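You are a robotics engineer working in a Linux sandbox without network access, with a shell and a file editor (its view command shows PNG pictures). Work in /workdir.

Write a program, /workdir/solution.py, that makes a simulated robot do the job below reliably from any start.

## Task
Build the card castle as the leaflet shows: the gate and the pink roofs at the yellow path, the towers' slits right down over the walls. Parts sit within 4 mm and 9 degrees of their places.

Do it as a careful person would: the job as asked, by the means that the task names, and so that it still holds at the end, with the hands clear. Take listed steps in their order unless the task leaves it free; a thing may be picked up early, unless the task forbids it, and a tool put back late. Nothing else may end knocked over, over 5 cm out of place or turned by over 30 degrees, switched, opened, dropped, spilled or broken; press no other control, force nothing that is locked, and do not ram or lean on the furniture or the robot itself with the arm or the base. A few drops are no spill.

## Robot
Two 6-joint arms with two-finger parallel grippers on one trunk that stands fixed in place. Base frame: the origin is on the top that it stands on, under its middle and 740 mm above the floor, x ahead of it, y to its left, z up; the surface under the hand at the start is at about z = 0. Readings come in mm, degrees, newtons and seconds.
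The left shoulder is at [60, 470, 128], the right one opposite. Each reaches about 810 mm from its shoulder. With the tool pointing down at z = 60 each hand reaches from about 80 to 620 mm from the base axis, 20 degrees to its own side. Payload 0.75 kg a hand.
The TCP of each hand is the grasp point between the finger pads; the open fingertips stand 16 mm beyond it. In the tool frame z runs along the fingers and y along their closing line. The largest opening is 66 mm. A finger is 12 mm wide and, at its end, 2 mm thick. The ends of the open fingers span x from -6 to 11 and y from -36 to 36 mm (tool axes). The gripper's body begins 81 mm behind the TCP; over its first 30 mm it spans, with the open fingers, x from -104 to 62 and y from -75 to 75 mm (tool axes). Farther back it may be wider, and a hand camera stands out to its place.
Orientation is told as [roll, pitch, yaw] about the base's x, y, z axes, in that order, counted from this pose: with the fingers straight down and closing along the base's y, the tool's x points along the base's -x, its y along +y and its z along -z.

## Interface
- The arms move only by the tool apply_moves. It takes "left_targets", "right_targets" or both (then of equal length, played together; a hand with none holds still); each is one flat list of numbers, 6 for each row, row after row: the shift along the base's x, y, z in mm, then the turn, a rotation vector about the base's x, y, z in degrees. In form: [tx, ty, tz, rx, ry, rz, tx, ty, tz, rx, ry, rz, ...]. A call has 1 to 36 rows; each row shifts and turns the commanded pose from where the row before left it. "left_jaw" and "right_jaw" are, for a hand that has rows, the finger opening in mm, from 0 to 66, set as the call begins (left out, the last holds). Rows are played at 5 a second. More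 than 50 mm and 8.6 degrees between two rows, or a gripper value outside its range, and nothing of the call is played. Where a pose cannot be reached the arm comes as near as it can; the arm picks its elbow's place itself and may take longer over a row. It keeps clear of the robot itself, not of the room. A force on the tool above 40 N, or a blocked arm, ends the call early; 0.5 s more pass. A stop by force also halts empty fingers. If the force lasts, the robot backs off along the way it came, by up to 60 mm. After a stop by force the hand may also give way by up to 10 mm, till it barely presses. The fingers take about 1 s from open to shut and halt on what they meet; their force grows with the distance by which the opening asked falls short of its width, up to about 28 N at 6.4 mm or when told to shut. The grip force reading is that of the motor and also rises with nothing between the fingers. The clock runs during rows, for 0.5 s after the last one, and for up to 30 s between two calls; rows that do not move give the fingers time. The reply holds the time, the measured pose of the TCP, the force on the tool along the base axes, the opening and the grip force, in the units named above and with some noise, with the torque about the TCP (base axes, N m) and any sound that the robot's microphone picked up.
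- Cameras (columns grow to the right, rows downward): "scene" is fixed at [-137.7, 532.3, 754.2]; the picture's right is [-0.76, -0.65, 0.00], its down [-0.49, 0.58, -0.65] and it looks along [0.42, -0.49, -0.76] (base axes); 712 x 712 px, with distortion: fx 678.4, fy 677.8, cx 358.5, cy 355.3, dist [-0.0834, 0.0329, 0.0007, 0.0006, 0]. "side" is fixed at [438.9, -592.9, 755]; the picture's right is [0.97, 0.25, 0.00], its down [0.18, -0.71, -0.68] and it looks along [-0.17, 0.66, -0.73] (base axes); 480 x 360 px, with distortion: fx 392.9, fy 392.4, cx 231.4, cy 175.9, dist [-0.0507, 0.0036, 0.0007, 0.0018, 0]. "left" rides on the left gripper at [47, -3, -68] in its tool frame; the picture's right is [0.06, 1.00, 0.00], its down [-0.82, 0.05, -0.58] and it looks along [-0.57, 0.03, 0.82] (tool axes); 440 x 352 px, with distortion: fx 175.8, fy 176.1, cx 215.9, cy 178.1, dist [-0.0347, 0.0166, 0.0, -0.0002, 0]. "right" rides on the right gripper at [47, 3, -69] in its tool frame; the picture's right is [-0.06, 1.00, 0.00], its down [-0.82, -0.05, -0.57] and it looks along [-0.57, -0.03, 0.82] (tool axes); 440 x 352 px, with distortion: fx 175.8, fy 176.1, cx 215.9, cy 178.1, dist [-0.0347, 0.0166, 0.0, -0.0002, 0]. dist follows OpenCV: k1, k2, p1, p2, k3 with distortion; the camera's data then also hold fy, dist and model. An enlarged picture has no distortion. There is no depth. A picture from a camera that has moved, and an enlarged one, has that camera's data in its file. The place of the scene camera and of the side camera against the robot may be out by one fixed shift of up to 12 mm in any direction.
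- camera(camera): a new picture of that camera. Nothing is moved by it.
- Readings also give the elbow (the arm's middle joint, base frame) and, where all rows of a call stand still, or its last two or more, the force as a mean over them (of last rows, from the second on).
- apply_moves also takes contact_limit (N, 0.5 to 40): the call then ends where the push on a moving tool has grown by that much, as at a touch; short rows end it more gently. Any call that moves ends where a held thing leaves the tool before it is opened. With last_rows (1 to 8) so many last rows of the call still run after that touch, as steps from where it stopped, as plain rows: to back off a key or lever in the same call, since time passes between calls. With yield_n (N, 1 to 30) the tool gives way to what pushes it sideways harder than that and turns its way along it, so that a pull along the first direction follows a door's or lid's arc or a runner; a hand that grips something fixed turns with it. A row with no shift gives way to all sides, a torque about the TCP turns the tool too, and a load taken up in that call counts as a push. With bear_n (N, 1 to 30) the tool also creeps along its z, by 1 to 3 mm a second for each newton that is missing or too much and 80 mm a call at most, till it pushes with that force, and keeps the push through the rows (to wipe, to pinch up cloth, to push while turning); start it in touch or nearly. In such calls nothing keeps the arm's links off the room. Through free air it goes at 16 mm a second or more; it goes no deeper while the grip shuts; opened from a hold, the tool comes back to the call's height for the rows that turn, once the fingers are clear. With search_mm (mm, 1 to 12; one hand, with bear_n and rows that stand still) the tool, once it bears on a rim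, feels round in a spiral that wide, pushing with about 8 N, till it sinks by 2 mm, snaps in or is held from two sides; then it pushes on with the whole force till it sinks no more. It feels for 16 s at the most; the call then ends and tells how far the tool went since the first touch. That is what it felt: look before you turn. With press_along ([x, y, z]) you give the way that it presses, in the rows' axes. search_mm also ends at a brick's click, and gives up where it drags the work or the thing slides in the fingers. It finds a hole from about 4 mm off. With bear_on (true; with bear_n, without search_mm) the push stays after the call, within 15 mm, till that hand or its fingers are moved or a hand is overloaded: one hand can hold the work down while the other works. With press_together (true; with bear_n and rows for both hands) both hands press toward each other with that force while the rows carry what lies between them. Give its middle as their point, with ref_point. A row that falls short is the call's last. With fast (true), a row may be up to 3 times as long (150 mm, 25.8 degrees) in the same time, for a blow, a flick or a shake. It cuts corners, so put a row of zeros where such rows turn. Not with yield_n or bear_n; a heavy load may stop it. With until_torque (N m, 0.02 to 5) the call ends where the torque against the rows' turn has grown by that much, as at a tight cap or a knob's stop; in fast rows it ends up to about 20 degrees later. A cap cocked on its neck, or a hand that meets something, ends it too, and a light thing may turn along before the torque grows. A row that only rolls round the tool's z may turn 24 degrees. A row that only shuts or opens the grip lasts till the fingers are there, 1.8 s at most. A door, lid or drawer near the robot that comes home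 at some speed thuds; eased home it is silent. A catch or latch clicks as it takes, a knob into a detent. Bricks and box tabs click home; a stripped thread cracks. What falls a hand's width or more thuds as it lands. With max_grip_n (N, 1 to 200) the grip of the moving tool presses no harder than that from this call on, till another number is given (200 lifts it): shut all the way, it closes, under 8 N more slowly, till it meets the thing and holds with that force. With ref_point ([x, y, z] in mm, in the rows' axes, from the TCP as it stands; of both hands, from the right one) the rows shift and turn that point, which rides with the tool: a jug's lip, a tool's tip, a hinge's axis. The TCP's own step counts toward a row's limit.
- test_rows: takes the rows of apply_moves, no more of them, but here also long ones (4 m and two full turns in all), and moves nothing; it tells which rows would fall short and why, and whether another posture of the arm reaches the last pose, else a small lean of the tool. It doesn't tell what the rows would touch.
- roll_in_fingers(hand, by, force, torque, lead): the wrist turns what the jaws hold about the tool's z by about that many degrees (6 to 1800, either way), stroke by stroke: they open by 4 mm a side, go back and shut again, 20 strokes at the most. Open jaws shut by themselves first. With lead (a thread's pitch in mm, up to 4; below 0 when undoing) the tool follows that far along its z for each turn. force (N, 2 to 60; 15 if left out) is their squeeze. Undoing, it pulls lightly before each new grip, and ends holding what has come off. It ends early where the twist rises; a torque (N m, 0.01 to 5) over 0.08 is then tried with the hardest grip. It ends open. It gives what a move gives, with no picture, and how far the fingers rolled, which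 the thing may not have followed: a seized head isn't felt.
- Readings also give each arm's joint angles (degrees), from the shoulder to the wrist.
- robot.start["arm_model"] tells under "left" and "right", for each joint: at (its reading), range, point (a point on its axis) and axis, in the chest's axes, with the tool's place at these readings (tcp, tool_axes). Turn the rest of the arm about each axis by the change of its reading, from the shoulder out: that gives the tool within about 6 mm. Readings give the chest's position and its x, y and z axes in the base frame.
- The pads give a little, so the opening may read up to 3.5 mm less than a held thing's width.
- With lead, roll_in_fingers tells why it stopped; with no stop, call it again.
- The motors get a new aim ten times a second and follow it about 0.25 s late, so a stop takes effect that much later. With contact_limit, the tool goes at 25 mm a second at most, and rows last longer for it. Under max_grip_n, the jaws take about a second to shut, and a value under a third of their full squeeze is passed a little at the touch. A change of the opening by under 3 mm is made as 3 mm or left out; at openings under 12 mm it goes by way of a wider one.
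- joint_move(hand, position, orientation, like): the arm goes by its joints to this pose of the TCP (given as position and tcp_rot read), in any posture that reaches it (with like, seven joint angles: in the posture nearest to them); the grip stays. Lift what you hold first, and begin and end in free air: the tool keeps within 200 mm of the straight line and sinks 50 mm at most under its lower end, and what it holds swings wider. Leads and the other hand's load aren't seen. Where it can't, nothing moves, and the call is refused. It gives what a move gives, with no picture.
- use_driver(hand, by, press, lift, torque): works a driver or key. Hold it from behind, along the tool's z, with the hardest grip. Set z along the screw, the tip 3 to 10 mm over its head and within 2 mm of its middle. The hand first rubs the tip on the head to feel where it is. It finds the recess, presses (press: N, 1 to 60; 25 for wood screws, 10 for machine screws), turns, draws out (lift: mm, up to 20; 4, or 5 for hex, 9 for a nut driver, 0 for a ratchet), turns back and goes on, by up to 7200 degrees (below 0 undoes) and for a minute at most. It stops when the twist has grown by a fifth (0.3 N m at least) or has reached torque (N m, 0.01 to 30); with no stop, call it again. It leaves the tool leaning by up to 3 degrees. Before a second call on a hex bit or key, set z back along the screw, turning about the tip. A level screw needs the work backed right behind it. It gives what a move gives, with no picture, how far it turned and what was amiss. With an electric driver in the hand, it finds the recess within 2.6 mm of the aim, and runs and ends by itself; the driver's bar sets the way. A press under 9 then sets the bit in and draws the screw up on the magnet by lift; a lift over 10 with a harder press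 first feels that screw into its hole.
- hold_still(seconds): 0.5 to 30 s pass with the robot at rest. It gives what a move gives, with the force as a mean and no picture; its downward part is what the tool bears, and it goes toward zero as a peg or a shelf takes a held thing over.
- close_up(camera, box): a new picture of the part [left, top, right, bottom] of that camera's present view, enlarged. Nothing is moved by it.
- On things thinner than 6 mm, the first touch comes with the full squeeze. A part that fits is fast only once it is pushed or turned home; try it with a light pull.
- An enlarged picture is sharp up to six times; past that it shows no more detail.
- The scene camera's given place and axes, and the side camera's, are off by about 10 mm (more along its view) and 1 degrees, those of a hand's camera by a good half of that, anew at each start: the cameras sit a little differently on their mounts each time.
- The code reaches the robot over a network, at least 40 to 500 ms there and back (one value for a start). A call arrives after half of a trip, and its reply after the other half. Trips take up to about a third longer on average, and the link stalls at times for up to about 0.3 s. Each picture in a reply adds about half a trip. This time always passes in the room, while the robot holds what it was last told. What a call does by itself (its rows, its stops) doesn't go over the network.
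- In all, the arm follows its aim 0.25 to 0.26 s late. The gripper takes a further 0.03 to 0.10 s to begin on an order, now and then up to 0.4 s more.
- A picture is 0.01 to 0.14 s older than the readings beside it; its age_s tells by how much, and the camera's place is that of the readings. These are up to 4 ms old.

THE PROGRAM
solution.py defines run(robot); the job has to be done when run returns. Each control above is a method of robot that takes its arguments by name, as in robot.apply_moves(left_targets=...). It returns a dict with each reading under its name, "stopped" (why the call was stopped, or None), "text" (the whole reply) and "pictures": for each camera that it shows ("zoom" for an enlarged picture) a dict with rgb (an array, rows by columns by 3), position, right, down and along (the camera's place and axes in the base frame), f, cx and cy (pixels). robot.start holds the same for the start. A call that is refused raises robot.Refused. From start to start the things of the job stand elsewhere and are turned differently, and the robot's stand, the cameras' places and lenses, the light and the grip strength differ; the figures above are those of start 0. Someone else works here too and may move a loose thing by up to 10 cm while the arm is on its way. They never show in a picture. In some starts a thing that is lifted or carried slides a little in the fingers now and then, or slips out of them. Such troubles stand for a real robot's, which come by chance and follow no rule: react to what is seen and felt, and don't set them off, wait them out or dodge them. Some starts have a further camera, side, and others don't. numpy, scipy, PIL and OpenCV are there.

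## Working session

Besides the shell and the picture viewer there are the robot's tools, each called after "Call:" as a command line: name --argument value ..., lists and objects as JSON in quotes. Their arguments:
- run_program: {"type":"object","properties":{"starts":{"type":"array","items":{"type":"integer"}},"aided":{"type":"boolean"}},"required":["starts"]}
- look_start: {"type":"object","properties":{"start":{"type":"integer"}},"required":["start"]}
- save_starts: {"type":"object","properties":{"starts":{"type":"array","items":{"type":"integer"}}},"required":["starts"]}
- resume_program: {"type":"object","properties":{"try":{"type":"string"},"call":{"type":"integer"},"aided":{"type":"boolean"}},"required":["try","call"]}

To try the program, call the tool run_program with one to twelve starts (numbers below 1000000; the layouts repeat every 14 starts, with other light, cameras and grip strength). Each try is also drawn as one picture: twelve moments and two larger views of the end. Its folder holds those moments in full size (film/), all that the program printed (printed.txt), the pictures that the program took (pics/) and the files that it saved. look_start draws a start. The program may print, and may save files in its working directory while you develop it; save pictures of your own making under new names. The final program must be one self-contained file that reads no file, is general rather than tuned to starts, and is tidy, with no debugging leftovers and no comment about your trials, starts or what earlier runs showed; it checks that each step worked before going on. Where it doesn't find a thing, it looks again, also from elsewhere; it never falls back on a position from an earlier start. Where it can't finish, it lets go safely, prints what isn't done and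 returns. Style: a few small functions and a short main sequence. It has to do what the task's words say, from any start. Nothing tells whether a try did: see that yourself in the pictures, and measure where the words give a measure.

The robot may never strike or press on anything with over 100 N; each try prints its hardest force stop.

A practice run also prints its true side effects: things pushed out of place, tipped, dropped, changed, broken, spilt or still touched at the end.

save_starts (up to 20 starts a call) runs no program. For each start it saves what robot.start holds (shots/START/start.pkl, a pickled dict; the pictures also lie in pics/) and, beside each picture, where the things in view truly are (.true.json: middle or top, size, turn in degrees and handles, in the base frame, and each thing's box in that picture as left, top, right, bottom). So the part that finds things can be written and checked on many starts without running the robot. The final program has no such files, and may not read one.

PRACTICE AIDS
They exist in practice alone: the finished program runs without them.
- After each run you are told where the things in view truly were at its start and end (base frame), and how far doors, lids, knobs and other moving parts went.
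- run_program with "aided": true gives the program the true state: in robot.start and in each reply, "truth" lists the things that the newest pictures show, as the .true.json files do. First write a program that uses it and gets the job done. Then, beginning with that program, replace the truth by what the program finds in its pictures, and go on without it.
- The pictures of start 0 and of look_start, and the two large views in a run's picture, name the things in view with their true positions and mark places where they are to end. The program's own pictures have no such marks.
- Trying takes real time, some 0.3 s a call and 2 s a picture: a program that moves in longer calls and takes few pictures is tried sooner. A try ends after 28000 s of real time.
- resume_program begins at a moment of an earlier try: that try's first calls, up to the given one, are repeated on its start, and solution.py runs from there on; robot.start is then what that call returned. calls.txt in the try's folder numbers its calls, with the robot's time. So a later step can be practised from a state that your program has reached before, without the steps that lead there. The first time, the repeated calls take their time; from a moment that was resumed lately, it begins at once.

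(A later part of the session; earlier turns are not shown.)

```bash
cd /workdir; ls; wc -l src/*.py; cat src/d_arm.py; cat /tmp/q7.py; cat /tmp/q8.py
```

```text
__pycache__
dev
mont.py
pics
runs
shots
show_true.py
solution.py
src
start0
   63 src/a_geom.py
  245 src/b_vision.py
  112 src/c_models.py
  191 src/d_arm.py
   97 src/e_calib.py
  386 src/f_plan.py
  272 src/f_see.py
  391 src/g_act.py
  126 src/h_main.py
 1883 total


# ---------------------------------------------------------------- the arms

UPPER_ARM, BEND, FOREARM, HAND = 305.9, 11.24, 300.0, 199.8
TOOL_DOWN = np.diag([-1.0, 1, -1])
SAG = np.array([0, -0.4, -0.45, 0, 0, 0])  # how far a joint at rest is aimed beyond its reading


def spin(axis, degrees):
    """Rotation matrices about x (0), y (1) or z (2)."""
    cos, sin = np.cos(np.radians(degrees)), np.sin(np.radians(degrees))
    a, b = (axis + 1) % 3, (axis + 2) % 3
    R = np.zeros(np.shape(degrees) + (3, 3))
    R[..., axis, axis], R[..., a, a], R[..., b, b], R[..., b, a], R[..., a, b] = 1, cos, cos, sin, -sin
    return R


def shoulder(side):
    return np.array([60.0, 470.0 * side, 128.0])


def tool_pose(side, joints):
    """The tool's pose for joint angles (any number of sets)."""
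    q = np.moveaxis(np.asarray(joints, float), -1, 0)
    waist = spin(2, q[0])
    forearm = waist @ spin(1, q[1] + q[2])
    T = np.tile(np.eye(4), q.shape[1:] + (1, 1))
    T[..., :3, :3] = forearm @ spin(2, q[3]) @ spin(1, q[4]) @ spin(2, q[5])
    T[..., :3, 3] = (shoulder(side) + UPPER_ARM * (waist @ spin(1, q[1] + BEND))[..., 2]
                     + FOREARM * forearm[..., 2] + HAND * T[..., :3, 2])
    return T


def joint_angles(side, T):
    """The joint angles for tool poses (any number); out of reach, the arm is stretched toward them."""
    x, y, z = np.moveaxis(T[..., :3, 3] - HAND * T[..., :3, 2] - shoulder(side), -1, 0)
    reach = np.sqrt(x * x + y * y + z * z)
    waist, slope = np.degrees(np.arctan2(y, x)), np.degrees(np.arctan2(np.hypot(x, y), z))
    upper, lower = (np.degrees(np.arccos(np.clip((a * a + reach ** 2 - b * b) / (2 * a * reach), -1, 1)))
                    for a, b in ((UPPER_ARM, FOREARM), (FOREARM, UPPER_ARM)))
    W = np.swapaxes(spin(2, waist) @ spin(1, slope + lower), -1, -2) @ T[..., :3, :3]
    wrist = np.degrees([np.arctan2(W[..., 1, 2], W[..., 0, 2]), np.arccos(np.clip(W[..., 2, 2], -1, 1)),
                        np.arctan2(W[..., 2, 1], -W[..., 2, 0])])
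    return np.stack([waist, slope - upper - BEND, upper + lower + BEND, *wrist], -1)


def friction(joints):
    """By how many degrees each joint trails its aim; at the shoulder that grows with the reach."""
    reach = UPPER_ARM * np.sin(np.radians(joints[1] + BEND)) + FOREARM * np.sin(np.radians(joints[1] + joints[2]))
    return np.array([0.14, max(0.32, 0.0017 * reach), 0.32, 0.13, 0.14, 0.13])


def pointing(at, turn, lean):
    """A tool pose with the fingers down, leant about their closing line and turned about z."""
    return frame(spin(2, turn) @ spin(1, lean) @ TOOL_DOWN, at)


class Trouble(Exception):
    """Something isn't as planned, so the table has to be looked at afresh."""


class Arm:
    """One arm with its hand camera. Poses are true ones: the readings with the joints' offsets added."""

    def __init__(self, robot, name):
        self.robot, self.name, self.side = robot, name, 1 if name == "left" else -1
        self.offsets, self.cast = np.zeros(6), np.zeros(2)
        self.clear = None  # where its pictures show past the fingers
        self.part = self.held = self.width = None  # what it holds, with its pose in the hand and its width there
        self.note(robot.start)
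        self.told, self.sag = self.read, SAG
        self.camera = View(robot.start["pictures"][name])
        self.told_mount = self.mount = inv(self.read) @ self.camera.pose
        with contextlib.suppress(robot.Refused):  # aim the motors at the pose that is read
            self.note(robot.joint_move(hand=name, position=robot.start[name + "_position"],
                                       orientation=robot.start[name + "_tcp_rot"],
                                       like=robot.start[name + "_joint angles"]))

    def note(self, reply):
        turn = Rotation.from_euler("xyz", reply[self.name + "_tcp_rot"], degrees=True).as_matrix()
        self.read = frame(turn @ TOOL_DOWN, reply[self.name + "_position"])
        self.opening = reply[self.name + "_gripper_width"]
        self.load = reply[self.name + "_force"][2]  # how hard the hand is held up
        self.grip = reply[self.name + "_grip_force"]  # dev

    @property
    def joints(self):
        return joint_angles(self.side, self.read) + self.offsets

    @property
    def pose(self):
        return tool_pose(self.side, self.joints)

    def stance(self, x, y, z, turn, lean):
        """A tool pose as given for the left arm, mirrored for the right one."""
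        return pointing([x, y * self.side, z], turn * self.side, lean)

    def leeway(self, poses):
        """By how many degrees the joints stay within their ranges at these poses."""
        q = joint_angles(self.side, poses) - self.offsets
        q[..., 0] *= self.side
        return np.minimum(q - [-76, -90, 28, -150, 15, -173], [64, 68, 160, 150, 124, 173] - q).min(-1)

    def play(self, aims, jaw=None, **options):
        """Play rows that take the motors' aim through these joint angles."""
        rows = []
        for aim in aims:
            start = joint_angles(self.side, self.told)
            way = tool_pose(self.side, np.linspace(start, aim, 9))
            size = max(row_size(a, b) for a, b in zip(way, way[1:]))
            for T in tool_pose(self.side, np.linspace(start, aim, int(8 * size) + 2)[1:]):
                rows.append(gap(self.told, T))
                self.told = T
        if jaw is not None:
            options[self.name + "_jaw"] = float(jaw)
        for first in range(0, len(rows), 36):
            options[self.name + "_targets"] = np.ravel(rows[first:first + 36]).tolist()
            reply = self.robot.apply_moves(**options)
            self.note(reply)
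            if reply["stopped"] or "out of reach" in reply["text"]:
                self.told, self.sag = self.read, SAG
                raise Trouble(reply["stopped"] or "out of reach")

    def follow(self, path, **options):
        """Move through joint angles, leading each joint by its friction in the way that it goes."""
        path = np.asarray(path)
        steps = np.diff(np.r_[[self.joints], path], axis=0)
        slack = joint_angles(self.side, self.told) + self.offsets - self.joints
        aims = []
        for joints, step in zip(path, steps):
            eager = np.clip(np.abs(step) / (0.25 * friction(joints)), 0, 1)
            slack = slack + eager * (self.sag + np.sign(step) * friction(joints) - slack)
            aims.append(joints - self.offsets + slack)
            aims[-1][0] = self.side * max(self.side * aims[-1][0], -76.5)  # the waist turns no farther inward
        before = self.joints
        self.play(aims, **options)
        slack, lag, moved = aims[-1] + self.offsets - self.joints, friction(self.joints), self.joints - before
        steady = (np.abs(moved) > 0.1) & (steps * np.sign(moved) > -0.02).all(0)
        self.sag = np.clip(self.sag + steady * (slack - np.sign(moved) * lag - self.sag) / 2, slack - lag, slack + lag)

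    def glide(self, goal, pace=12.0, **options):
        """Move the tool in a straight line, by pace mm a row."""
        start = self.pose
        step = gap(start, goal)
        count = int(max(np.linalg.norm(step[:3]), 4 * np.linalg.norm(step[3:])) / pace) + 1
        poses = np.array([nudged(start, step * (k + 1) / count) for k in range(count)])
        self.follow(joint_angles(self.side, poses), **options)

    def swing(self, goal, **options):
        """Move to a pose by the joints' shortest way."""
        self.follow([joint_angles(self.side, goal)] * 2, **options)

    def reaches(self, goal):
        """Whether the hand can come down to a pose without meeting the robot itself."""
        descent = joint_angles(self.side, np.array([shifted(goal, height * Z) for height in (70, 50, 30, 10, -2)]))
        approach = np.linspace(joint_angles(self.side, self.told), descent[0] - self.offsets, 12)
        way = tool_pose(self.side, np.r_[approach, descent[1:] - self.offsets])
        rows = [gap(a, b) for a, b in zip(way, way[1:])]
        reply = self.robot.test_rows(**{self.name + "_targets": np.ravel(rows).tolist()})
        return not any(f" {row} (" in reply["text"] for row in range(12, 16))  # the last of those that fall short

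    def set_jaw(self, opening, rows=5, **options):
        self.play([joint_angles(self.side, self.told)] * rows, jaw=opening, **options)

    def sight(self, pose):
        """The hand camera's lens at a pose of the tool."""
        self.camera.pose = pose @ self.mount
        return self.camera

    def look(self, at=None, span=None):
        """A picture of the hand camera; with a point and a span in mm, an enlarged one of that spot."""
        if at is None:
            picture = self.robot.camera(camera=self.name)["pictures"][self.name]
        else:
            whole = self.sight(self.pose)
            half = whole.size / whole.size[1] * whole.focal * span / 2 / np.linalg.norm(at - whole.eye)
            half = np.clip(half, whole.size / 12, whole.size / 2 - 1)
            middle = np.clip(whole.project(at), half, whole.size - 1 - half)
            box = np.r_[middle - half, middle + half].round().astype(int).tolist()
            picture = self.robot.close_up(camera=self.name, box=box)["pictures"]["zoom"]
        view = View(picture, cast=self.cast)
        view.arm, view.joints, view.close = self, joint_angles(self.side, self.read), at is not None
        view.pose, view.hand = self.pose @ self.mount, [(finger_model(self.opening, 0.8), self.pose)]
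        return view


def row_size(A, B):
    """The step between two poses as a share of what one row may do."""
    step = gap(A, B)
    return max(np.linalg.norm(step[:3]) / 42, np.linalg.norm(step[3:]) / 7.5)
exec(open('/workdir/dev/env.py').read())
for run in sys.argv[1:]:
  d=load(run)
  for h in ('left','right'):
    side=1 if h=='left' else -1
    def cam(p): return frame(Rotation.from_matrix(np.array([p['right'],p['down'],p['along']]).T).as_matrix(),p['position'])
    r0=read_pose(d['start'],h); c0=cam(d['start']['pictures'][h]); mount=frame((inv(r0)@c0)[:3,:3],[47,-2.8*side,-68.5]); bias=c0[:3,3]-(r0@mount)[:3,3]
    rows=[]; last=None
    for n,kw,r in d['rec']:
        if n in('camera','close_up') and kw['camera']==h:
            p=r['pictures'][h if n=='camera' else 'zoom']
            T=read_pose(r,h) if h+'_position' in r else last
            rows.append((n=='camera',T,cam(p),last))
        elif h+'_position' in r: last=read_pose(r,h)
    for typ in (True,False):
        R=[x for x in rows if x[0]==typ]
        if typ:
            G=np.array([gap(x[3],shifted(x[2],-bias)@inv(mount)) for x in R])
            A=np.concatenate([np.c_[x[3][:3,:3],np.eye(3)] for x in R]); b=np.concatenate([x[2][:3,3]-x[3][:3,3] for x in R]); s=np.linalg.lstsq(A,b,rcond=None)[0]
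            print(run,h,len(R),'bias',bias,'fit',s,'res',(b-A@s).std().round(2),'\n   gap mean',G.mean(0),'std',G.std(0))
        else:
            G=np.array([gap(x[3],shifted(x[2],-bias)@inv(mount)) for x in R]); print('   zoom mean',G.mean(0),'std',G.std(0))
print([k for k in d['rec'][[n for n,_,_ in d['rec']].index('camera')][2]])
exec(open('/workdir/dev/env.py').read())
for f in sorted(glob.glob('runs/040*/log.pkl')+glob.glob('runs/034*/log.pkl')):
  d=pickle.load(open(f,'rb')); out=f[5:17]
  for h in ('left','right'):
    def cam(p): return frame(Rotation.from_matrix(np.array([p['right'],p['down'],p['along']]).T).as_matrix(),p['position'])
    R=[]; last=None
    for n,kw,r in d['rec']:
        if n=='camera' and kw['camera']==h: R.append((last,cam(r['pictures'][h])))
        elif h+'_position' in r: last=read_pose(r,h)
    A=np.concatenate([np.c_[x[0][:3,:3],np.eye(3)] for x in R]); b=np.concatenate([x[1][:3,3]-x[0][:3,3] for x in R]); s=np.linalg.lstsq(A,b,rcond=None)[0]
    out+=' %s max %.1f'%(s[:3].round(1),np.abs(b-A@s).max())
  print(out)
```

```bash
cd /workdir; cat src/a_geom.py src/e_calib.py; cat dev/mk.sh; cat dev/x6.py
```

```text
import contextlib
import itertools

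import cv2
import numpy as np
from scipy.ndimage import gaussian_filter, map_coordinates
from scipy.optimize import least_squares
from scipy.spatial import ConvexHull, cKDTree
from scipy.spatial.transform import Rotation

# ---------------------------------------------------------------- geometry (mm, degrees)

X, Y, Z = np.eye(3)


def unit(v):
    return v / np.maximum(np.linalg.norm(v, axis=-1, keepdims=True), 1e-9)


def frame(turn=(0, 0, 0), at=(0, 0, 0)):
    """A 4 x 4 pose from a rotation (matrix or rotation vector) and a place."""
    T = np.eye(4)
    T[:3, :3] = turn if np.ndim(turn) == 2 else cv2.Rodrigues(np.radians(np.asarray(turn, float)))[0]
    T[:3, 3] = at
    return T


def inv(T):
    return np.linalg.inv(T)


def apply(T, points):
    return np.asarray(points, float) @ T[:3, :3].T + T[:3, 3]


def shifted(T, by):
    return frame(at=by) @ T


def gap(A, B):
    """The shift and the rotation vector that take pose A to pose B."""
    turn = Rotation.from_matrix(B[:3, :3] @ A[:3, :3].T).as_rotvec(degrees=True)
    return np.r_[B[:3, 3] - A[:3, 3], turn]


def nudged(T, step):
    return frame(frame(step[3:])[:3, :3] @ T[:3, :3], T[:3, 3] + step[:3])


def angle(a, b):
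    return np.degrees(np.arccos(np.clip(unit(a) @ unit(b), -1, 1)))


def heading(v):
    return np.degrees(np.arctan2(v[1], v[0]))


def wrap(a):
    return (a + 180) % 360 - 180


def grid(*axes):
    return np.stack(np.meshgrid(*axes, indexing="ij"), -1).reshape(-1, len(axes)).astype(float)


# ---------------------------------------------------------------- finding out where cameras and hands truly are

def calibrate_camera(arm):
    """Find the hand camera's place on the gripper from the outline of the fingertips; whether they were seen."""
    view, fingers = arm.look(apply(arm.pose, [0, 0, 12]), 110), finger_model(arm.opening)
    view.pose, view.hand = arm.told_mount, []
    view.colour[..., 1:] = 0
    light = view.colour[..., 0].copy()
    points, out = outline(view, fingers, np.eye(4))[:2]
    shifts = grid(np.arange(-18, 19, 1.5), np.arange(-15, 16, 1.5), np.arange(-27, 28, 1.5))
    pixels = view.project(points + shifts[:, None])
    contrast = np.clip(view.sample(pixels + 5 * out, light) - view.sample(pixels - 5 * out, light), -0.6, 0.6)
    fit = max((fit_model([view], fingers, np.eye(4), [5, 5, 5, 0.5, 0.5, 0.5], reaches=(10, 6, 4, 3),
                         start=frame(at=shift)) for shift in shifts[np.argsort(-contrast.sum(1))[:6]]),
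              key=lambda fit: fit.count)
    log("fingers", arm.name, gap(np.eye(4), fit.pose), fit.share, fit.count)
    if fit.share > 0.8:
        arm.mount = inv(fit.pose) @ arm.told_mount
    return fit.share > 0.8


def calibrate_colours(arm, views):
    """Take the colour cast out of the arm's pictures, going by the table's grey, and see what its fingers hide."""
    colours = np.concatenate([view.colour[:150:4, ::4].reshape(-1, 3) for view in views])
    tints = colours[colours[:, 0] > 4.3, 1:]
    usual = np.median(tints, axis=0)
    for radius in (0.15, 0.1, 0.06, 0.04, 0.04, 0.04):
        usual = tints[np.linalg.norm(tints - usual, axis=1) < radius].mean(0)
    arm.cast = np.clip(usual - np.mean(PAINTS["table"][:2], axis=0), -0.16, 0.16)
    for view in views:
        view.colour[..., 1:] -= arm.cast
    bright = np.percentile([view.colour[1:-1, 1:-1, 0] for view in views], 85, axis=0) > 4.55
    arm.clear = cv2.erode(np.pad(bright.astype(np.float32), 1), np.ones((7, 7)))


def find_base(view):
    """The base as one picture shows it, turned by some multiple of 90 degrees; None if it isn't seen."""
    cells = grid(np.arange(-40, 481, 4), np.arange(-320, 321, 4), [FLOOR])
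    pixels = view.project(cells)
    green = view.sample(pixels, likeness(view.colour, "green")) * view.holds(pixels)
    green, best = green.reshape(131, 161).astype(np.float32), (0.0, None)
    square = grid(np.arange(-140, 141, 4), np.arange(-140, 141, 4), [0])
    for turn in range(0, 90, 3):
        ring = np.abs(square @ spin(2, turn)).max(1).reshape(71, 71)
        pattern = np.select([ring < 50, ring < 86, ring < 99, ring < 112], [-0.5, 0.3, 1, -0.8]).astype(np.float32)
        _, score, _, (column, row) = cv2.minMaxLoc(cv2.filter2D(green, -1, pattern, borderType=cv2.BORDER_CONSTANT))
        if score > best[0]:
            best = score, frame(turn * Z, cells[row * 161 + column] * [1, 1, 0])
    if best[0] < 200:
        return None
    fit = fit_model([view], BASE, best[1], [30, 30, 30, 8, 8, 8], reaches=(14, 10, 6, 4, 3))
    return fit if fit.share > 0.5 and fit.count > 120 else None


def calibrate_arms(arms, views):
    """Find the joints' offsets with which all pictures agree on one base, and return the base's pose."""
    seen = [(view, fit) for view in views for fit in [find_base(view)] if fit]
    if len(seen) < 6:
        raise Trouble("the base isn't seen")
    first = min((fit.pose for _, fit in seen), key=lambda T: sum(np.abs(T - f.pose).sum() for _, f in seen))
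    first = frame(heading(first[:, 0]) * Z, first[:3, 3] * [1, 1, 0])
    marks = []
    for view, fit in seen:
        quarters = np.round(wrap(heading(first[:, 0]) - heading(fit.pose[:, 0])) / 90)
        spread = 4 * np.linalg.inv(fit.firmness + 1e-4 * np.eye(6)) + np.diag([0.3, 0.3, 0.3, 0.1, 0.1, 0.1]) ** 2
        marks.append((view, fit.pose @ frame(90 * quarters * Z), np.linalg.cholesky(np.linalg.inv(spread)).T))
    mounts = [arm.mount for arm in arms]
    doubt = np.r_[[3] * 6 + [0.5] * 3 + [0.4] * 3, [3] * 6 + [0.5] * 3 + [0.4] * 3, 99, 99, 0.5, 99]

    def misfit(values):
        base = nudged(first, np.r_[values[24:27], 0, 0, values[27]])
        for arm, mount, own in zip(arms, mounts, values[:24].reshape(2, 12)):
            arm.offsets, arm.mount = own[:6], frame(own[9:], own[6:9]) @ mount
        misses = [weight @ gap(found, view.pose @ inv(camera_pose(view)) @ base) for view, found, weight in marks]
        return np.r_[np.concatenate(misses), values / doubt], base

    values = least_squares(lambda values: misfit(values)[0], np.zeros(28), loss="soft_l1", max_nfev=25).x
    values = least_squares(lambda values: misfit(values)[0], values, loss="cauchy", f_scale=2, max_nfev=8).x
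    misses, base = misfit(values)
    log("calibration", len(views), len(seen), values.round(1), np.abs(misses[:-28]).reshape(-1, 6).max(1).round(1))
    for view in views:
        view.pose = camera_pose(view)
        view.hand = [(view.hand[0][0], view.pose @ inv(view.arm.mount))]
    return path_first(base, views)


def camera_pose(view):
    return tool_pose(view.arm.side, view.joints + view.arm.offsets) @ view.arm.mount


def path_first(base, views):
    """The base's pose with -y toward its yellow path."""
    path = grid([-12, 0, 12], [-92, -85, -78], [FLOOR])
    turned = [base @ frame(90 * k * Z) for k in range(4)]
    return max(turned, key=lambda T: sum(likeness(v.sample(v.project(apply(T, path))), "yellow").sum() for v in views))
#!/bin/bash
cd /workdir; cat src/*.py dev/hdr.py "$@" > solution.py; python3 -m py_compile solution.py && wc -l solution.py


PATIENCE = 3
_run, TABLES = run, []
_ti = Table.__init__
def _init(s): _ti(s); TABLES.append(s)
Table.__init__ = _init


def run(robot):
    try:
        _run(Spy(robot))
    except BaseException:
        import traceback; log(traceback.format_exc()); print(traceback.format_exc())
    dump(shots=SHOTS, surveys=SURVEYS)
```

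```bash
cd /workdir; cat src/b_vision.py src/c_models.py
```

```text
# ---------------------------------------------------------------- pictures and colours

# Each paint is a stretch in the plane of log(red / green), log(blue / green), with a spread.
PAINTS = {
    "green": ((-0.25, -0.17), (-0.42, -0.32), 0.08),
    "wood": ((0.13, -0.20), (0.28, -0.48), 0.08),
    "yellow": ((0.14, -0.55), (0.25, -1.00), 0.08),
    "white": ((0.03, -0.01), (0.08, -0.08), 0.045),
    "rim": ((0.01, -0.02), (0.10, -0.06), 0.07),
    "table": ((0.00, 0.03), (-0.02, 0.08), 0.03),
    "lilac": ((0.13, 0.04), (0.13, 0.15), 0.05),
    "pale": ((0.04, 0.04), (0.07, 0.15), 0.035),
    "grey": ((-0.03, -0.06), (0.04, 0.12), 0.07),
    "purple": ((0.15, 0.38), (0.42, 0.90), 0.10),
    "pink": ((0.50, 0.26), (0.95, 0.48), 0.11),
    "blue": ((-0.38, 0.22), (-0.75, 0.38), 0.11),
    "hole": ((0.05, -0.10), (0.30, -0.50), 0.12),
    "black": ((0.00, 0.00), (0.03, 0.00), 0.12),
}
NAMES = list(PAINTS)


def likeness(colour, paint):
    """How much like the paint (0 to 1) colours of [log brightness, two tints] are."""
    start, end, spread = PAINTS[paint]
    way = np.subtract(end, start, dtype=np.float32)
    off = colour[..., 1:] - np.float32(start)
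    off = off - np.clip(off @ way / (way @ way), 0, 1)[..., None] * way
    light = colour[..., 0]
    glare = np.clip((light - 5.2) / 0.25, 0, 1)  # it washes tints out
    fitting = np.clip((4.45 - light if paint in ("hole", "black") else light - 3.6) / 0.4, 0, 1)
    fitting = fitting * {"table": 1 - glare, "pale": glare}.get(paint, 1)
    spread = spread + 0.04 * glare * (paint not in ("lilac", "pale"))
    return np.exp(-(off ** 2).sum(-1) / (2 * spread ** 2)) * fitting


class View:
    """A picture, its lens, and the camera's pose."""

    def __init__(self, picture, pose=None, cast=(0, 0)):
        rgb = cv2.GaussianBlur(picture["rgb"].astype(np.float32), (0, 0), 0.6) + 8
        log = np.log(rgb)
        self.colour = np.dstack([np.log(rgb.mean(2)), log[..., 0] - log[..., 1] - cast[0],
                                 log[..., 2] - log[..., 1] - cast[1]]).astype(np.float32)
        self.size = np.array(rgb.shape[1::-1])
        self.focal = np.array([picture["f"], picture.get("fy", picture["f"])])
        self.centre = np.array([picture["cx"], picture["cy"]])
        self.dist = np.array(picture.get("dist", np.zeros(5)), float)
        axes = np.array([picture["right"], picture["down"], picture["along"]]).T
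        self.pose = frame(Rotation.from_matrix(axes).as_matrix(), picture["position"]) if pose is None else pose
        self.hand = []
        self.picture = picture  # dev

    @property
    def eye(self):
        return self.pose[:3, 3]

    def move(self, change):
        self.pose, self.hand = change @ self.pose, [(solids, change @ pose) for solids, pose in self.hand]

    def project(self, points):
        local = (points - self.eye) @ self.pose[:3, :3]
        flat = np.clip(local[..., :2] / np.maximum(local[..., 2:], 1e-3), -2, 2)
        x, y = flat[..., 0], flat[..., 1]
        k1, k2, p1, p2, _ = self.dist
        rr = x * x + y * y
        swell = 1 + rr * (k1 + rr * k2)
        bent = np.stack([x * swell + 2 * p1 * x * y + p2 * (rr + 2 * x * x),
                         y * swell + 2 * p2 * x * y + p1 * (rr + 2 * y * y)], -1)
        return bent * self.focal + self.centre

    def rays(self, pixels):
        flat = ((pixels - self.centre) / self.focal).reshape(-1, 1, 2)
        flat = cv2.undistortPoints(flat, np.eye(3), self.dist).reshape(-1, 2)
        return unit(np.c_[flat, np.ones(len(flat))] @ self.pose[:3, :3].T)

    def holds(self, pixels, margin=2):
        return ((pixels > margin) & (pixels < self.size - 1 - margin)).all(-1)

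    def sample(self, pixels, image=None):
        image = self.colour if image is None else image
        flat = pixels.astype(np.float32).reshape(-1, 2)
        flat = np.r_[flat, np.zeros((-len(flat) % 1024, 2), np.float32)].reshape(-1, 1024, 2)
        got = cv2.remap(image, flat, None, cv2.INTER_LINEAR, borderMode=cv2.BORDER_REPLICATE)
        return got.reshape(-1, *image.shape[2:])[:pixels.size // 2].reshape(pixels.shape[:-1] + image.shape[2:])


# ---------------------------------------------------------------- models made of convex solids

class Solid:
    """The convex hull of some corners in one paint, with points strung along its edges."""

    def __init__(self, paint, corners, traced=True, spacing=3.0):
        corners = np.asarray(corners, float)
        hull = ConvexHull(corners)
        self.paint, self.corners = NAMES.index(paint), corners[hull.vertices]
        self.planes = np.unique(hull.equations.round(5), axis=0)
        self.middle = self.corners.mean(0)
        self.radius = np.linalg.norm(self.corners - self.middle, axis=1).max()
        edges = []
        for face, others in enumerate(hull.neighbors if traced else []):
            for k, other in enumerate(others):
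                normals = hull.equations[[face, other], :3]
                if face < other and normals[0] @ normals[1] < 0.99999:
                    a, b = corners[np.delete(hull.simplices[face], k)]
                    length = np.linalg.norm(b - a)
                    count = int(np.ceil(length / spacing)) if length > 0.6 else 0
                    edges += [[a + (b - a) * (i + 0.5) / count, (b - a) / length, *normals] for i in range(count)]
        self.edges = np.array(edges).reshape(-1, 4, 3)

    def depth(self, eye, rays):
        """How far each ray from the eye runs before it enters the solid."""
        slope = rays @ self.planes[:, :3].T
        cross = -(self.planes[:, :3] @ eye + self.planes[:, 3]) / np.where(slope == 0, 1e-12, slope)
        enter = np.where(slope < 0, cross, 0).max(1)
        return np.where(enter < np.where(slope >= 0, cross, np.inf).min(1), enter, np.inf)


def outside(planes, points):
    """About how far points lie outside a convex shape; below zero inside it."""
    return (points @ planes[:, :3].T + planes[:, 3]).max(-1)


def cast_rays(scene, eye, rays):
    """The solid that each ray meets first in a scene of (solids, pose): its number and its paint."""
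    nearest, number, paint = np.full(len(rays), np.inf), np.full(len(rays), -1), np.full(len(rays), -1)
    count = 0
    for solids, pose in scene:
        local_eye, local_rays = (eye - pose[:3, 3]) @ pose[:3, :3], rays @ pose[:3, :3]
        middles = np.array([solid.middle for solid in solids]) - local_eye
        spare = (middles ** 2).sum(1) - [solid.radius ** 2 for solid in solids]
        passing = (middles @ local_rays.T) ** 2 > spare[:, None]
        for k in np.flatnonzero(passing.any(1)):
            near = np.flatnonzero(passing[k])
            depth = solids[k].depth(local_eye, local_rays[near])
            hit = near[depth < nearest[near]]
            nearest[hit], number[hit], paint[hit] = depth[depth < nearest[near]], count + k, solids[k].paint
        count += len(solids)
    return number, paint


def outline(view, solids, pose, others=()):
    """The model's visible outline points: place, outward direction in the picture, paint inside and outside."""
    eye, rows, owners = apply(inv(pose), view.eye), [], []
    for number, solid in enumerate(solids):
        facing = np.einsum("ijk,ik->ij", solid.edges[:, 2:], eye - solid.edges[:, 0])
        rows.append(solid.edges[facing[:, 0] * facing[:, 1] < 0])
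        owners += [number] * len(rows[-1])
    rows, owners = np.concatenate(rows), np.array(owners, int)
    points = apply(pose, rows[:, 0])
    pixels = view.project(points)
    along = unit(view.project(apply(pose, rows[:, 0] + 0.1 * rows[:, 1])) - pixels)
    out = along[:, ::-1] * [1, -1]
    bulge = view.project(apply(pose, rows[:, 0] + 0.1 * unit(rows[:, 2] + rows[:, 3]))) - pixels
    out *= np.sign((bulge * out).sum(1))[:, None]
    keep = np.flatnonzero(view.holds(pixels, 4))
    keep = keep[np.unique((pixels[keep] // 2.5) @ [1, 1000], return_index=True)[1]]
    if not len(keep):
        return rows[keep, 0], out[keep], owners[keep], owners[keep]
    scene = [(solids, pose), *others, *view.hand]
    rays = view.rays(np.r_[pixels[keep] - 1.2 * out[keep], pixels[keep] + 1.5 * out[keep]])
    number, paint = (a.reshape(2, -1) for a in cast_rays(scene, view.eye, rays))
    seen = (number[0] == owners[keep]) & (paint[0] != paint[1]) & (paint[1] != NAMES.index("black"))
    return rows[keep[seen], 0], out[keep[seen]], paint[0, seen], paint[1, seen]


def edge_offsets(view, pixels, out, inside, outside, reach):
    """Across each outline point, the best few colour steps: their offsets in pixels and their merits."""
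    steps = np.arange(-reach - 3, reach + 3.1, 0.5)
    lines = pixels[:, None] + steps[None, :, None] * out[:, None]
    side = (out[:, ::-1] * [1, -1])[:, None]
    colour = sum(view.sample(lines + k * side) for k in (-1, 0, 1)) / 3
    own, next_to = np.zeros(colour.shape[:2]), np.full(colour.shape[:2], 1.0)
    for paint in set(inside) | set(outside[outside >= 0]):
        for like, lines_of in ((own, inside == paint), (next_to, outside == paint)):
            like[lines_of] = likeness(colour[lines_of], NAMES[paint])
            if NAMES[paint] == "lilac":  # strong light bleaches it, and green light off the base turns it grey
                like[lines_of] = np.max([like[lines_of], likeness(colour[lines_of], "pale"),
                                         0.55 * likeness(colour[lines_of], "grey")], axis=0)
            if NAMES[paint] == "hole":  # light may fall into it
                light = colour[lines_of, :, 0]
                like[lines_of] = np.maximum(like[lines_of], np.clip(2 * (light.max(1)[:, None] - light) - 0.2, 0, 0.7))
    linear = np.exp(colour[..., :1] + np.dstack([colour[..., 1], 0 * colour[..., 1], colour[..., 2]])
                    - colour[..., 1:].sum(-1, keepdims=True) / 3)
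    rise = np.linalg.norm(linear[:, 7:-5] - linear[:, 5:-7], axis=-1)
    step = np.linalg.norm((colour[:, 9:-3] - colour[:, 3:-9]) * [1, 2.5, 2.5], axis=-1)
    before, after = np.maximum(own[:, :-12], own[:, 2:-10]), np.minimum(own[:, 12:], own[:, 10:-2])
    beyond = np.maximum(next_to[:, 12:], next_to[:, 10:-2])
    merit = np.clip(step / 0.3 - 0.15, 0, 1) * before * (1 - 0.75 * after) * (0.4 + 0.6 * beyond)
    merit *= view.holds(lines[:, 6:-6], 1)
    low, top, high = rise[:, :-2], rise[:, 1:-1], rise[:, 2:]
    merit = merit[:, 1:-1] * ((top >= low) & (top > high))
    place = steps[7:-7] + 0.25 * np.clip((high - low) / np.maximum(2 * top - low - high, 1e-6), -1, 1)
    best = np.argsort(-merit, axis=1)[:, :3]
    return np.take_along_axis(place, best, 1), np.take_along_axis(merit, best, 1)


class Fit:
    """A fitted pose, the share of its outline that was found, their number and how firmly they fix it."""

    def __init__(self, pose, share=0.0, count=0, firmness=np.zeros((6, 6))):
        self.pose, self.share, self.count, self.firmness = pose, share, count, firmness

    def merit(self):
        return self.count * self.share


def pixel_rates(view, points, out, origin):
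    """How far outline points move outward in the picture for each mm and degree that the model moves."""
    moved = view.project(points[:, None] + 0.01 * np.eye(3)) - view.project(points)[:, None]
    shift = np.einsum("ijk,ik->ij", moved, out) / 0.01
    return np.c_[shift, np.radians(np.cross(points - origin, shift))]


def fit_model(views, solids, guess, doubt, others=(), reaches=(8, 4, 3), start=None):
    """Move a model onto its edges in the pictures; doubt is the guess's spread in mm and degrees."""
    prior = np.diag(1 / np.square(doubt, dtype=float)) if np.ndim(doubt) == 1 else doubt
    pose, result = guess if start is None else start, Fit(guess)
    for reach in reaches:
        marks = []
        for view in views:
            points, out, inside, outside = outline(view, solids, pose, others)
            if len(points):
                pixels = view.project(apply(pose, points))
                offsets, merits = edge_offsets(view, pixels, out, inside, outside, reach)
                marks.append((view, points, out, offsets + (pixels * out).sum(1)[:, None], merits))
        if not marks:
            return Fit(guess)
        merits = np.concatenate([m[4] for m in marks])
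        for width in np.geomspace(reach * 0.7, max(0.6, reach * 0.2), 6):
            misses = np.concatenate([found - (view.project(apply(pose, points)) * out).sum(1)[:, None]
                                     for view, points, out, found, _ in marks])
            rates = np.concatenate([pixel_rates(view, apply(pose, points), out, pose[:3, 3])
                                    for view, points, out, _, _ in marks])
            weights = merits / (1 + (misses / width) ** 2) ** 2
            best = np.arange(len(misses)), weights.argmax(1)
            trust = weights[best] * 0.3 / max(1, width) ** 2
            firmness = rates.T @ (rates * trust[:, None])
            pull = rates.T @ (trust * misses[best]) + prior @ gap(pose, guess)
            pose = nudged(pose, np.linalg.solve(firmness + prior, pull))
        good = (np.abs(misses[best]) < 1.2) & (merits[best] > 0.15)
        result = Fit(pose, good.mean(), good.sum(), firmness)
    return result


# ---------------------------------------------------------------- the shapes of the kit and of the fingers

FLOOR, PITCH = 12.0, 65.0  # the base plate's top; how far slots and discs lie from its middle
WALL_SHOULDER, WALL_TOP = 55.0, 64.0
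TOWER_RADIUS, TOWER_BORE, TOWER_TOP, SLIT_TOP = 22.0, 20.5, 95.0, 56.3
BOARD, RACK_PITCH = 6.0, 45.0  # the boards' top; how far apart the walls stand in their rack
ROOF_RADIUS, ROOF_PLUG, ROOF_TOP = 26.0, 8.2, 65.0


def rings(*levels, count=32):
    """The corners of circles round z, each given as radius and height."""
    turn = np.linspace(0, 2 * np.pi, count, endpoint=False)
    return np.concatenate([np.c_[r * np.cos(turn), r * np.sin(turn), np.full(count, z)] for r, z in levels])


def slot_model(top):
    """The corners of the two rails between which a wall stands, along x."""
    rail = [(2.3, 0), (7.05, 0), (7.05, top), (3.6, top), (2.3, top - 1.3)]
    return np.array([[(x, side * y, z) for x in (-34, 34) for y, z in rail] for side in (-1, 1)])


def base_model():
    """The base, with its path toward -y."""
    film = [FLOOR, FLOOR + 0.05]
    path = [(side * x, y, z) for side in (-1, 1) for x, y in ((24, -99.6), (18, -70)) for z in film]
    solids = [Solid("green", grid([-99.6, 99.6], [-99.6, 99.6], [0, FLOOR]), spacing=4),
              Solid("white", grid([-60, 60], [-60, 60], film), spacing=4), Solid("yellow", path, traced=False)]
    disc = rings((19.6, 0), (19.6, 3.7), (17.1, 6.2)) + [PITCH, PITCH, FLOOR]
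    rails = slot_model(8.2) + [0, PITCH, FLOOR]
    return solids + [Solid("wood", apply(frame(90 * k * Z), shape)) for k in range(4) for shape in (disc, *rails)]


def wall_model():
    """A wall standing along x: its two printed faces, the card between them and the card's top edges."""
    steps = [-53, -38.5, -27.5, -16.5, -5.5, 5.5, 16.5, 27.5, 38.5, 53]
    tops = [(span, WALL_TOP if k % 2 else WALL_SHOULDER) for k, span in enumerate(zip(steps, steps[1:]))]
    blocks = [((-53, 53), (6.3, WALL_SHOULDER)), ((-44.6, 44.6), (0, 6.3))]
    blocks += [(span, (WALL_SHOULDER, top)) for span, top in tops[1::2]]
    return ([Solid("lilac", grid(span, [y - 0.02, y + 0.02], heights), spacing=2)
             for span, heights in blocks for y in (-1.5, 1.5)]
            + [Solid("rim", grid(span, [-1.48, 1.48], [top, top + 0.04]), spacing=2) for span, top in tops]
            + [Solid("rim", grid(span, [-1.48, 1.48], heights), traced=False) for span, heights in blocks])


def tower_model():
    """A standing tower with its slits toward +x and +y and its windows opposite."""
    def patch(paint, turn, corners):
        slope = max(y for y, _ in corners) / 2 / TOWER_RADIUS
        return [Solid(paint, apply(frame(turn * Z), [(TOWER_RADIUS + lift - slope * y, side * y, z) for y, z in corners
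                                                     for lift in (0.2, 0.22)]), spacing=2) for side in (-1, 1)]

    solids = [Solid("white", rings((TOWER_RADIUS, 0), (TOWER_RADIUS, TOWER_TOP), count=48), spacing=2)]
    for paint, r, half in (("wood", TOWER_RADIUS, 0.03), ("hole", TOWER_BORE, 0.06)):
        solids += [Solid(paint, rings((r, z - half), (r, z + half), count=48), spacing=2) for z in (0, TOWER_TOP)]
    for turn in (0, 90):
        solids += patch("hole", turn, [(0, 8), (2.1, 8), (2.1, SLIT_TOP), (0, SLIT_TOP)])
        solids += patch("hole", turn, [(0, 0), (4.5, 0), (2.1, 8), (0, 8)])
    for sill in (28.4, 62.6):
        arch = [(6.8 * np.cos(t), sill + 14.7 + 6.25 * np.sin(t)) for t in np.linspace(0, np.pi / 2, 5)]
        solids += patch("purple", 225, [(0, sill), (6.8, sill)] + arch)
    return solids


def roof_model(paint):
    """A standing roof: its cone, the gold band and the plug under it."""
    return [Solid(paint, rings((ROOF_RADIUS, ROOF_PLUG), (ROOF_RADIUS, 19.7), (1.2, ROOF_TOP), count=48), spacing=2),
            Solid("yellow", rings((ROOF_RADIUS + 0.1, 16.2), (ROOF_RADIUS + 0.1, 19.7), count=48), spacing=2),
            Solid("wood", rings((17, 0), (19.6, 2.6), (19.6, ROOF_PLUG)))]


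def finger_model(opening, grown=0.0):
    """Both fingers in the tool frame, as far back as a hand camera sees them."""
    cuts = [(16 + grown, -1.6, 8.5, -0.08, 1.5), (-24, -15.9, 16.3, 3.9, 19.8), (-70, -30, 32, 3, 26)]
    fingers = []
    for side in (-1, 1):
        corners = [[(x, side * (opening / 2 + y), z) for x in (low - grown, high + grown)
                    for y in (inner - grown, outer + grown)] for z, low, high, inner, outer in cuts]
        fingers += [Solid("black", corners[0] + corners[1], spacing=1.2),
                    Solid("black", corners[1] + corners[2], traced=False)]
    return fingers


def skin(solids, spacing=3.0):
    """Points all over the surface of some solids."""
    points = []
    for solid in solids:
        for triangle in solid.corners[ConvexHull(solid.corners).simplices]:
            sides = np.linalg.norm(triangle - np.roll(triangle, 1, 0), axis=1)
            a, b, c = np.roll(triangle, -sides.argmin(), 0)
            counts = (np.array([sides.max(), sides.min()]) / spacing * 1.5).astype(int) + 2
            far, across = grid(np.linspace(0, 1, counts[0]), np.linspace(0, 1, counts[1])).T[..., None]
            points.append(b + far * (a + across * (c - a) - b))
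    points = np.concatenate(points)
    return points[np.unique(np.round(points / spacing) @ [1, 1e3, 1e6], return_index=True)[1]]


def hand_balls(opening):
    """Balls (x, y, z, radius) that cover the hand in the tool frame; those round its body have room to spare."""
    balls = [(x, y, -94, 23) for x in (-6, 14) for y in range(-60, 61, 15)]
    balls += [(35, 0, -86, 14), (53, 0, -82, 21), (-55, 0, -122, 24), (-5, 0, -125, 38), (0, 0, -160, 38),
              (0, 0, -200, 44)] + [(-85, y, z, 28) for y in (-8, 8) for z in (-114, -124)]
    for back in (1, 5, 10, 17, 26, 38, 52, 68, 85):
        radius, half = min(0.75 + 0.19 * back, 12), min(5 + 0.36 * back, 30)
        balls += [(3.5 + x * (half - radius), side * (opening / 2 + min(0.75 + 0.28 * back, 14)), 16 - back, radius)
                  for x in (-1, 0, 1) for side in (-1, 1)]
    return np.array(balls, float)


BASE, RACK = base_model(), [Solid("wood", rail) for rail in slot_model(14)]
LEAFLET = [Solid("white", grid([0, 3], [-210, 210], [0, 265]) @ [X, Y, Z + 0.505 * X], spacing=8)]
```

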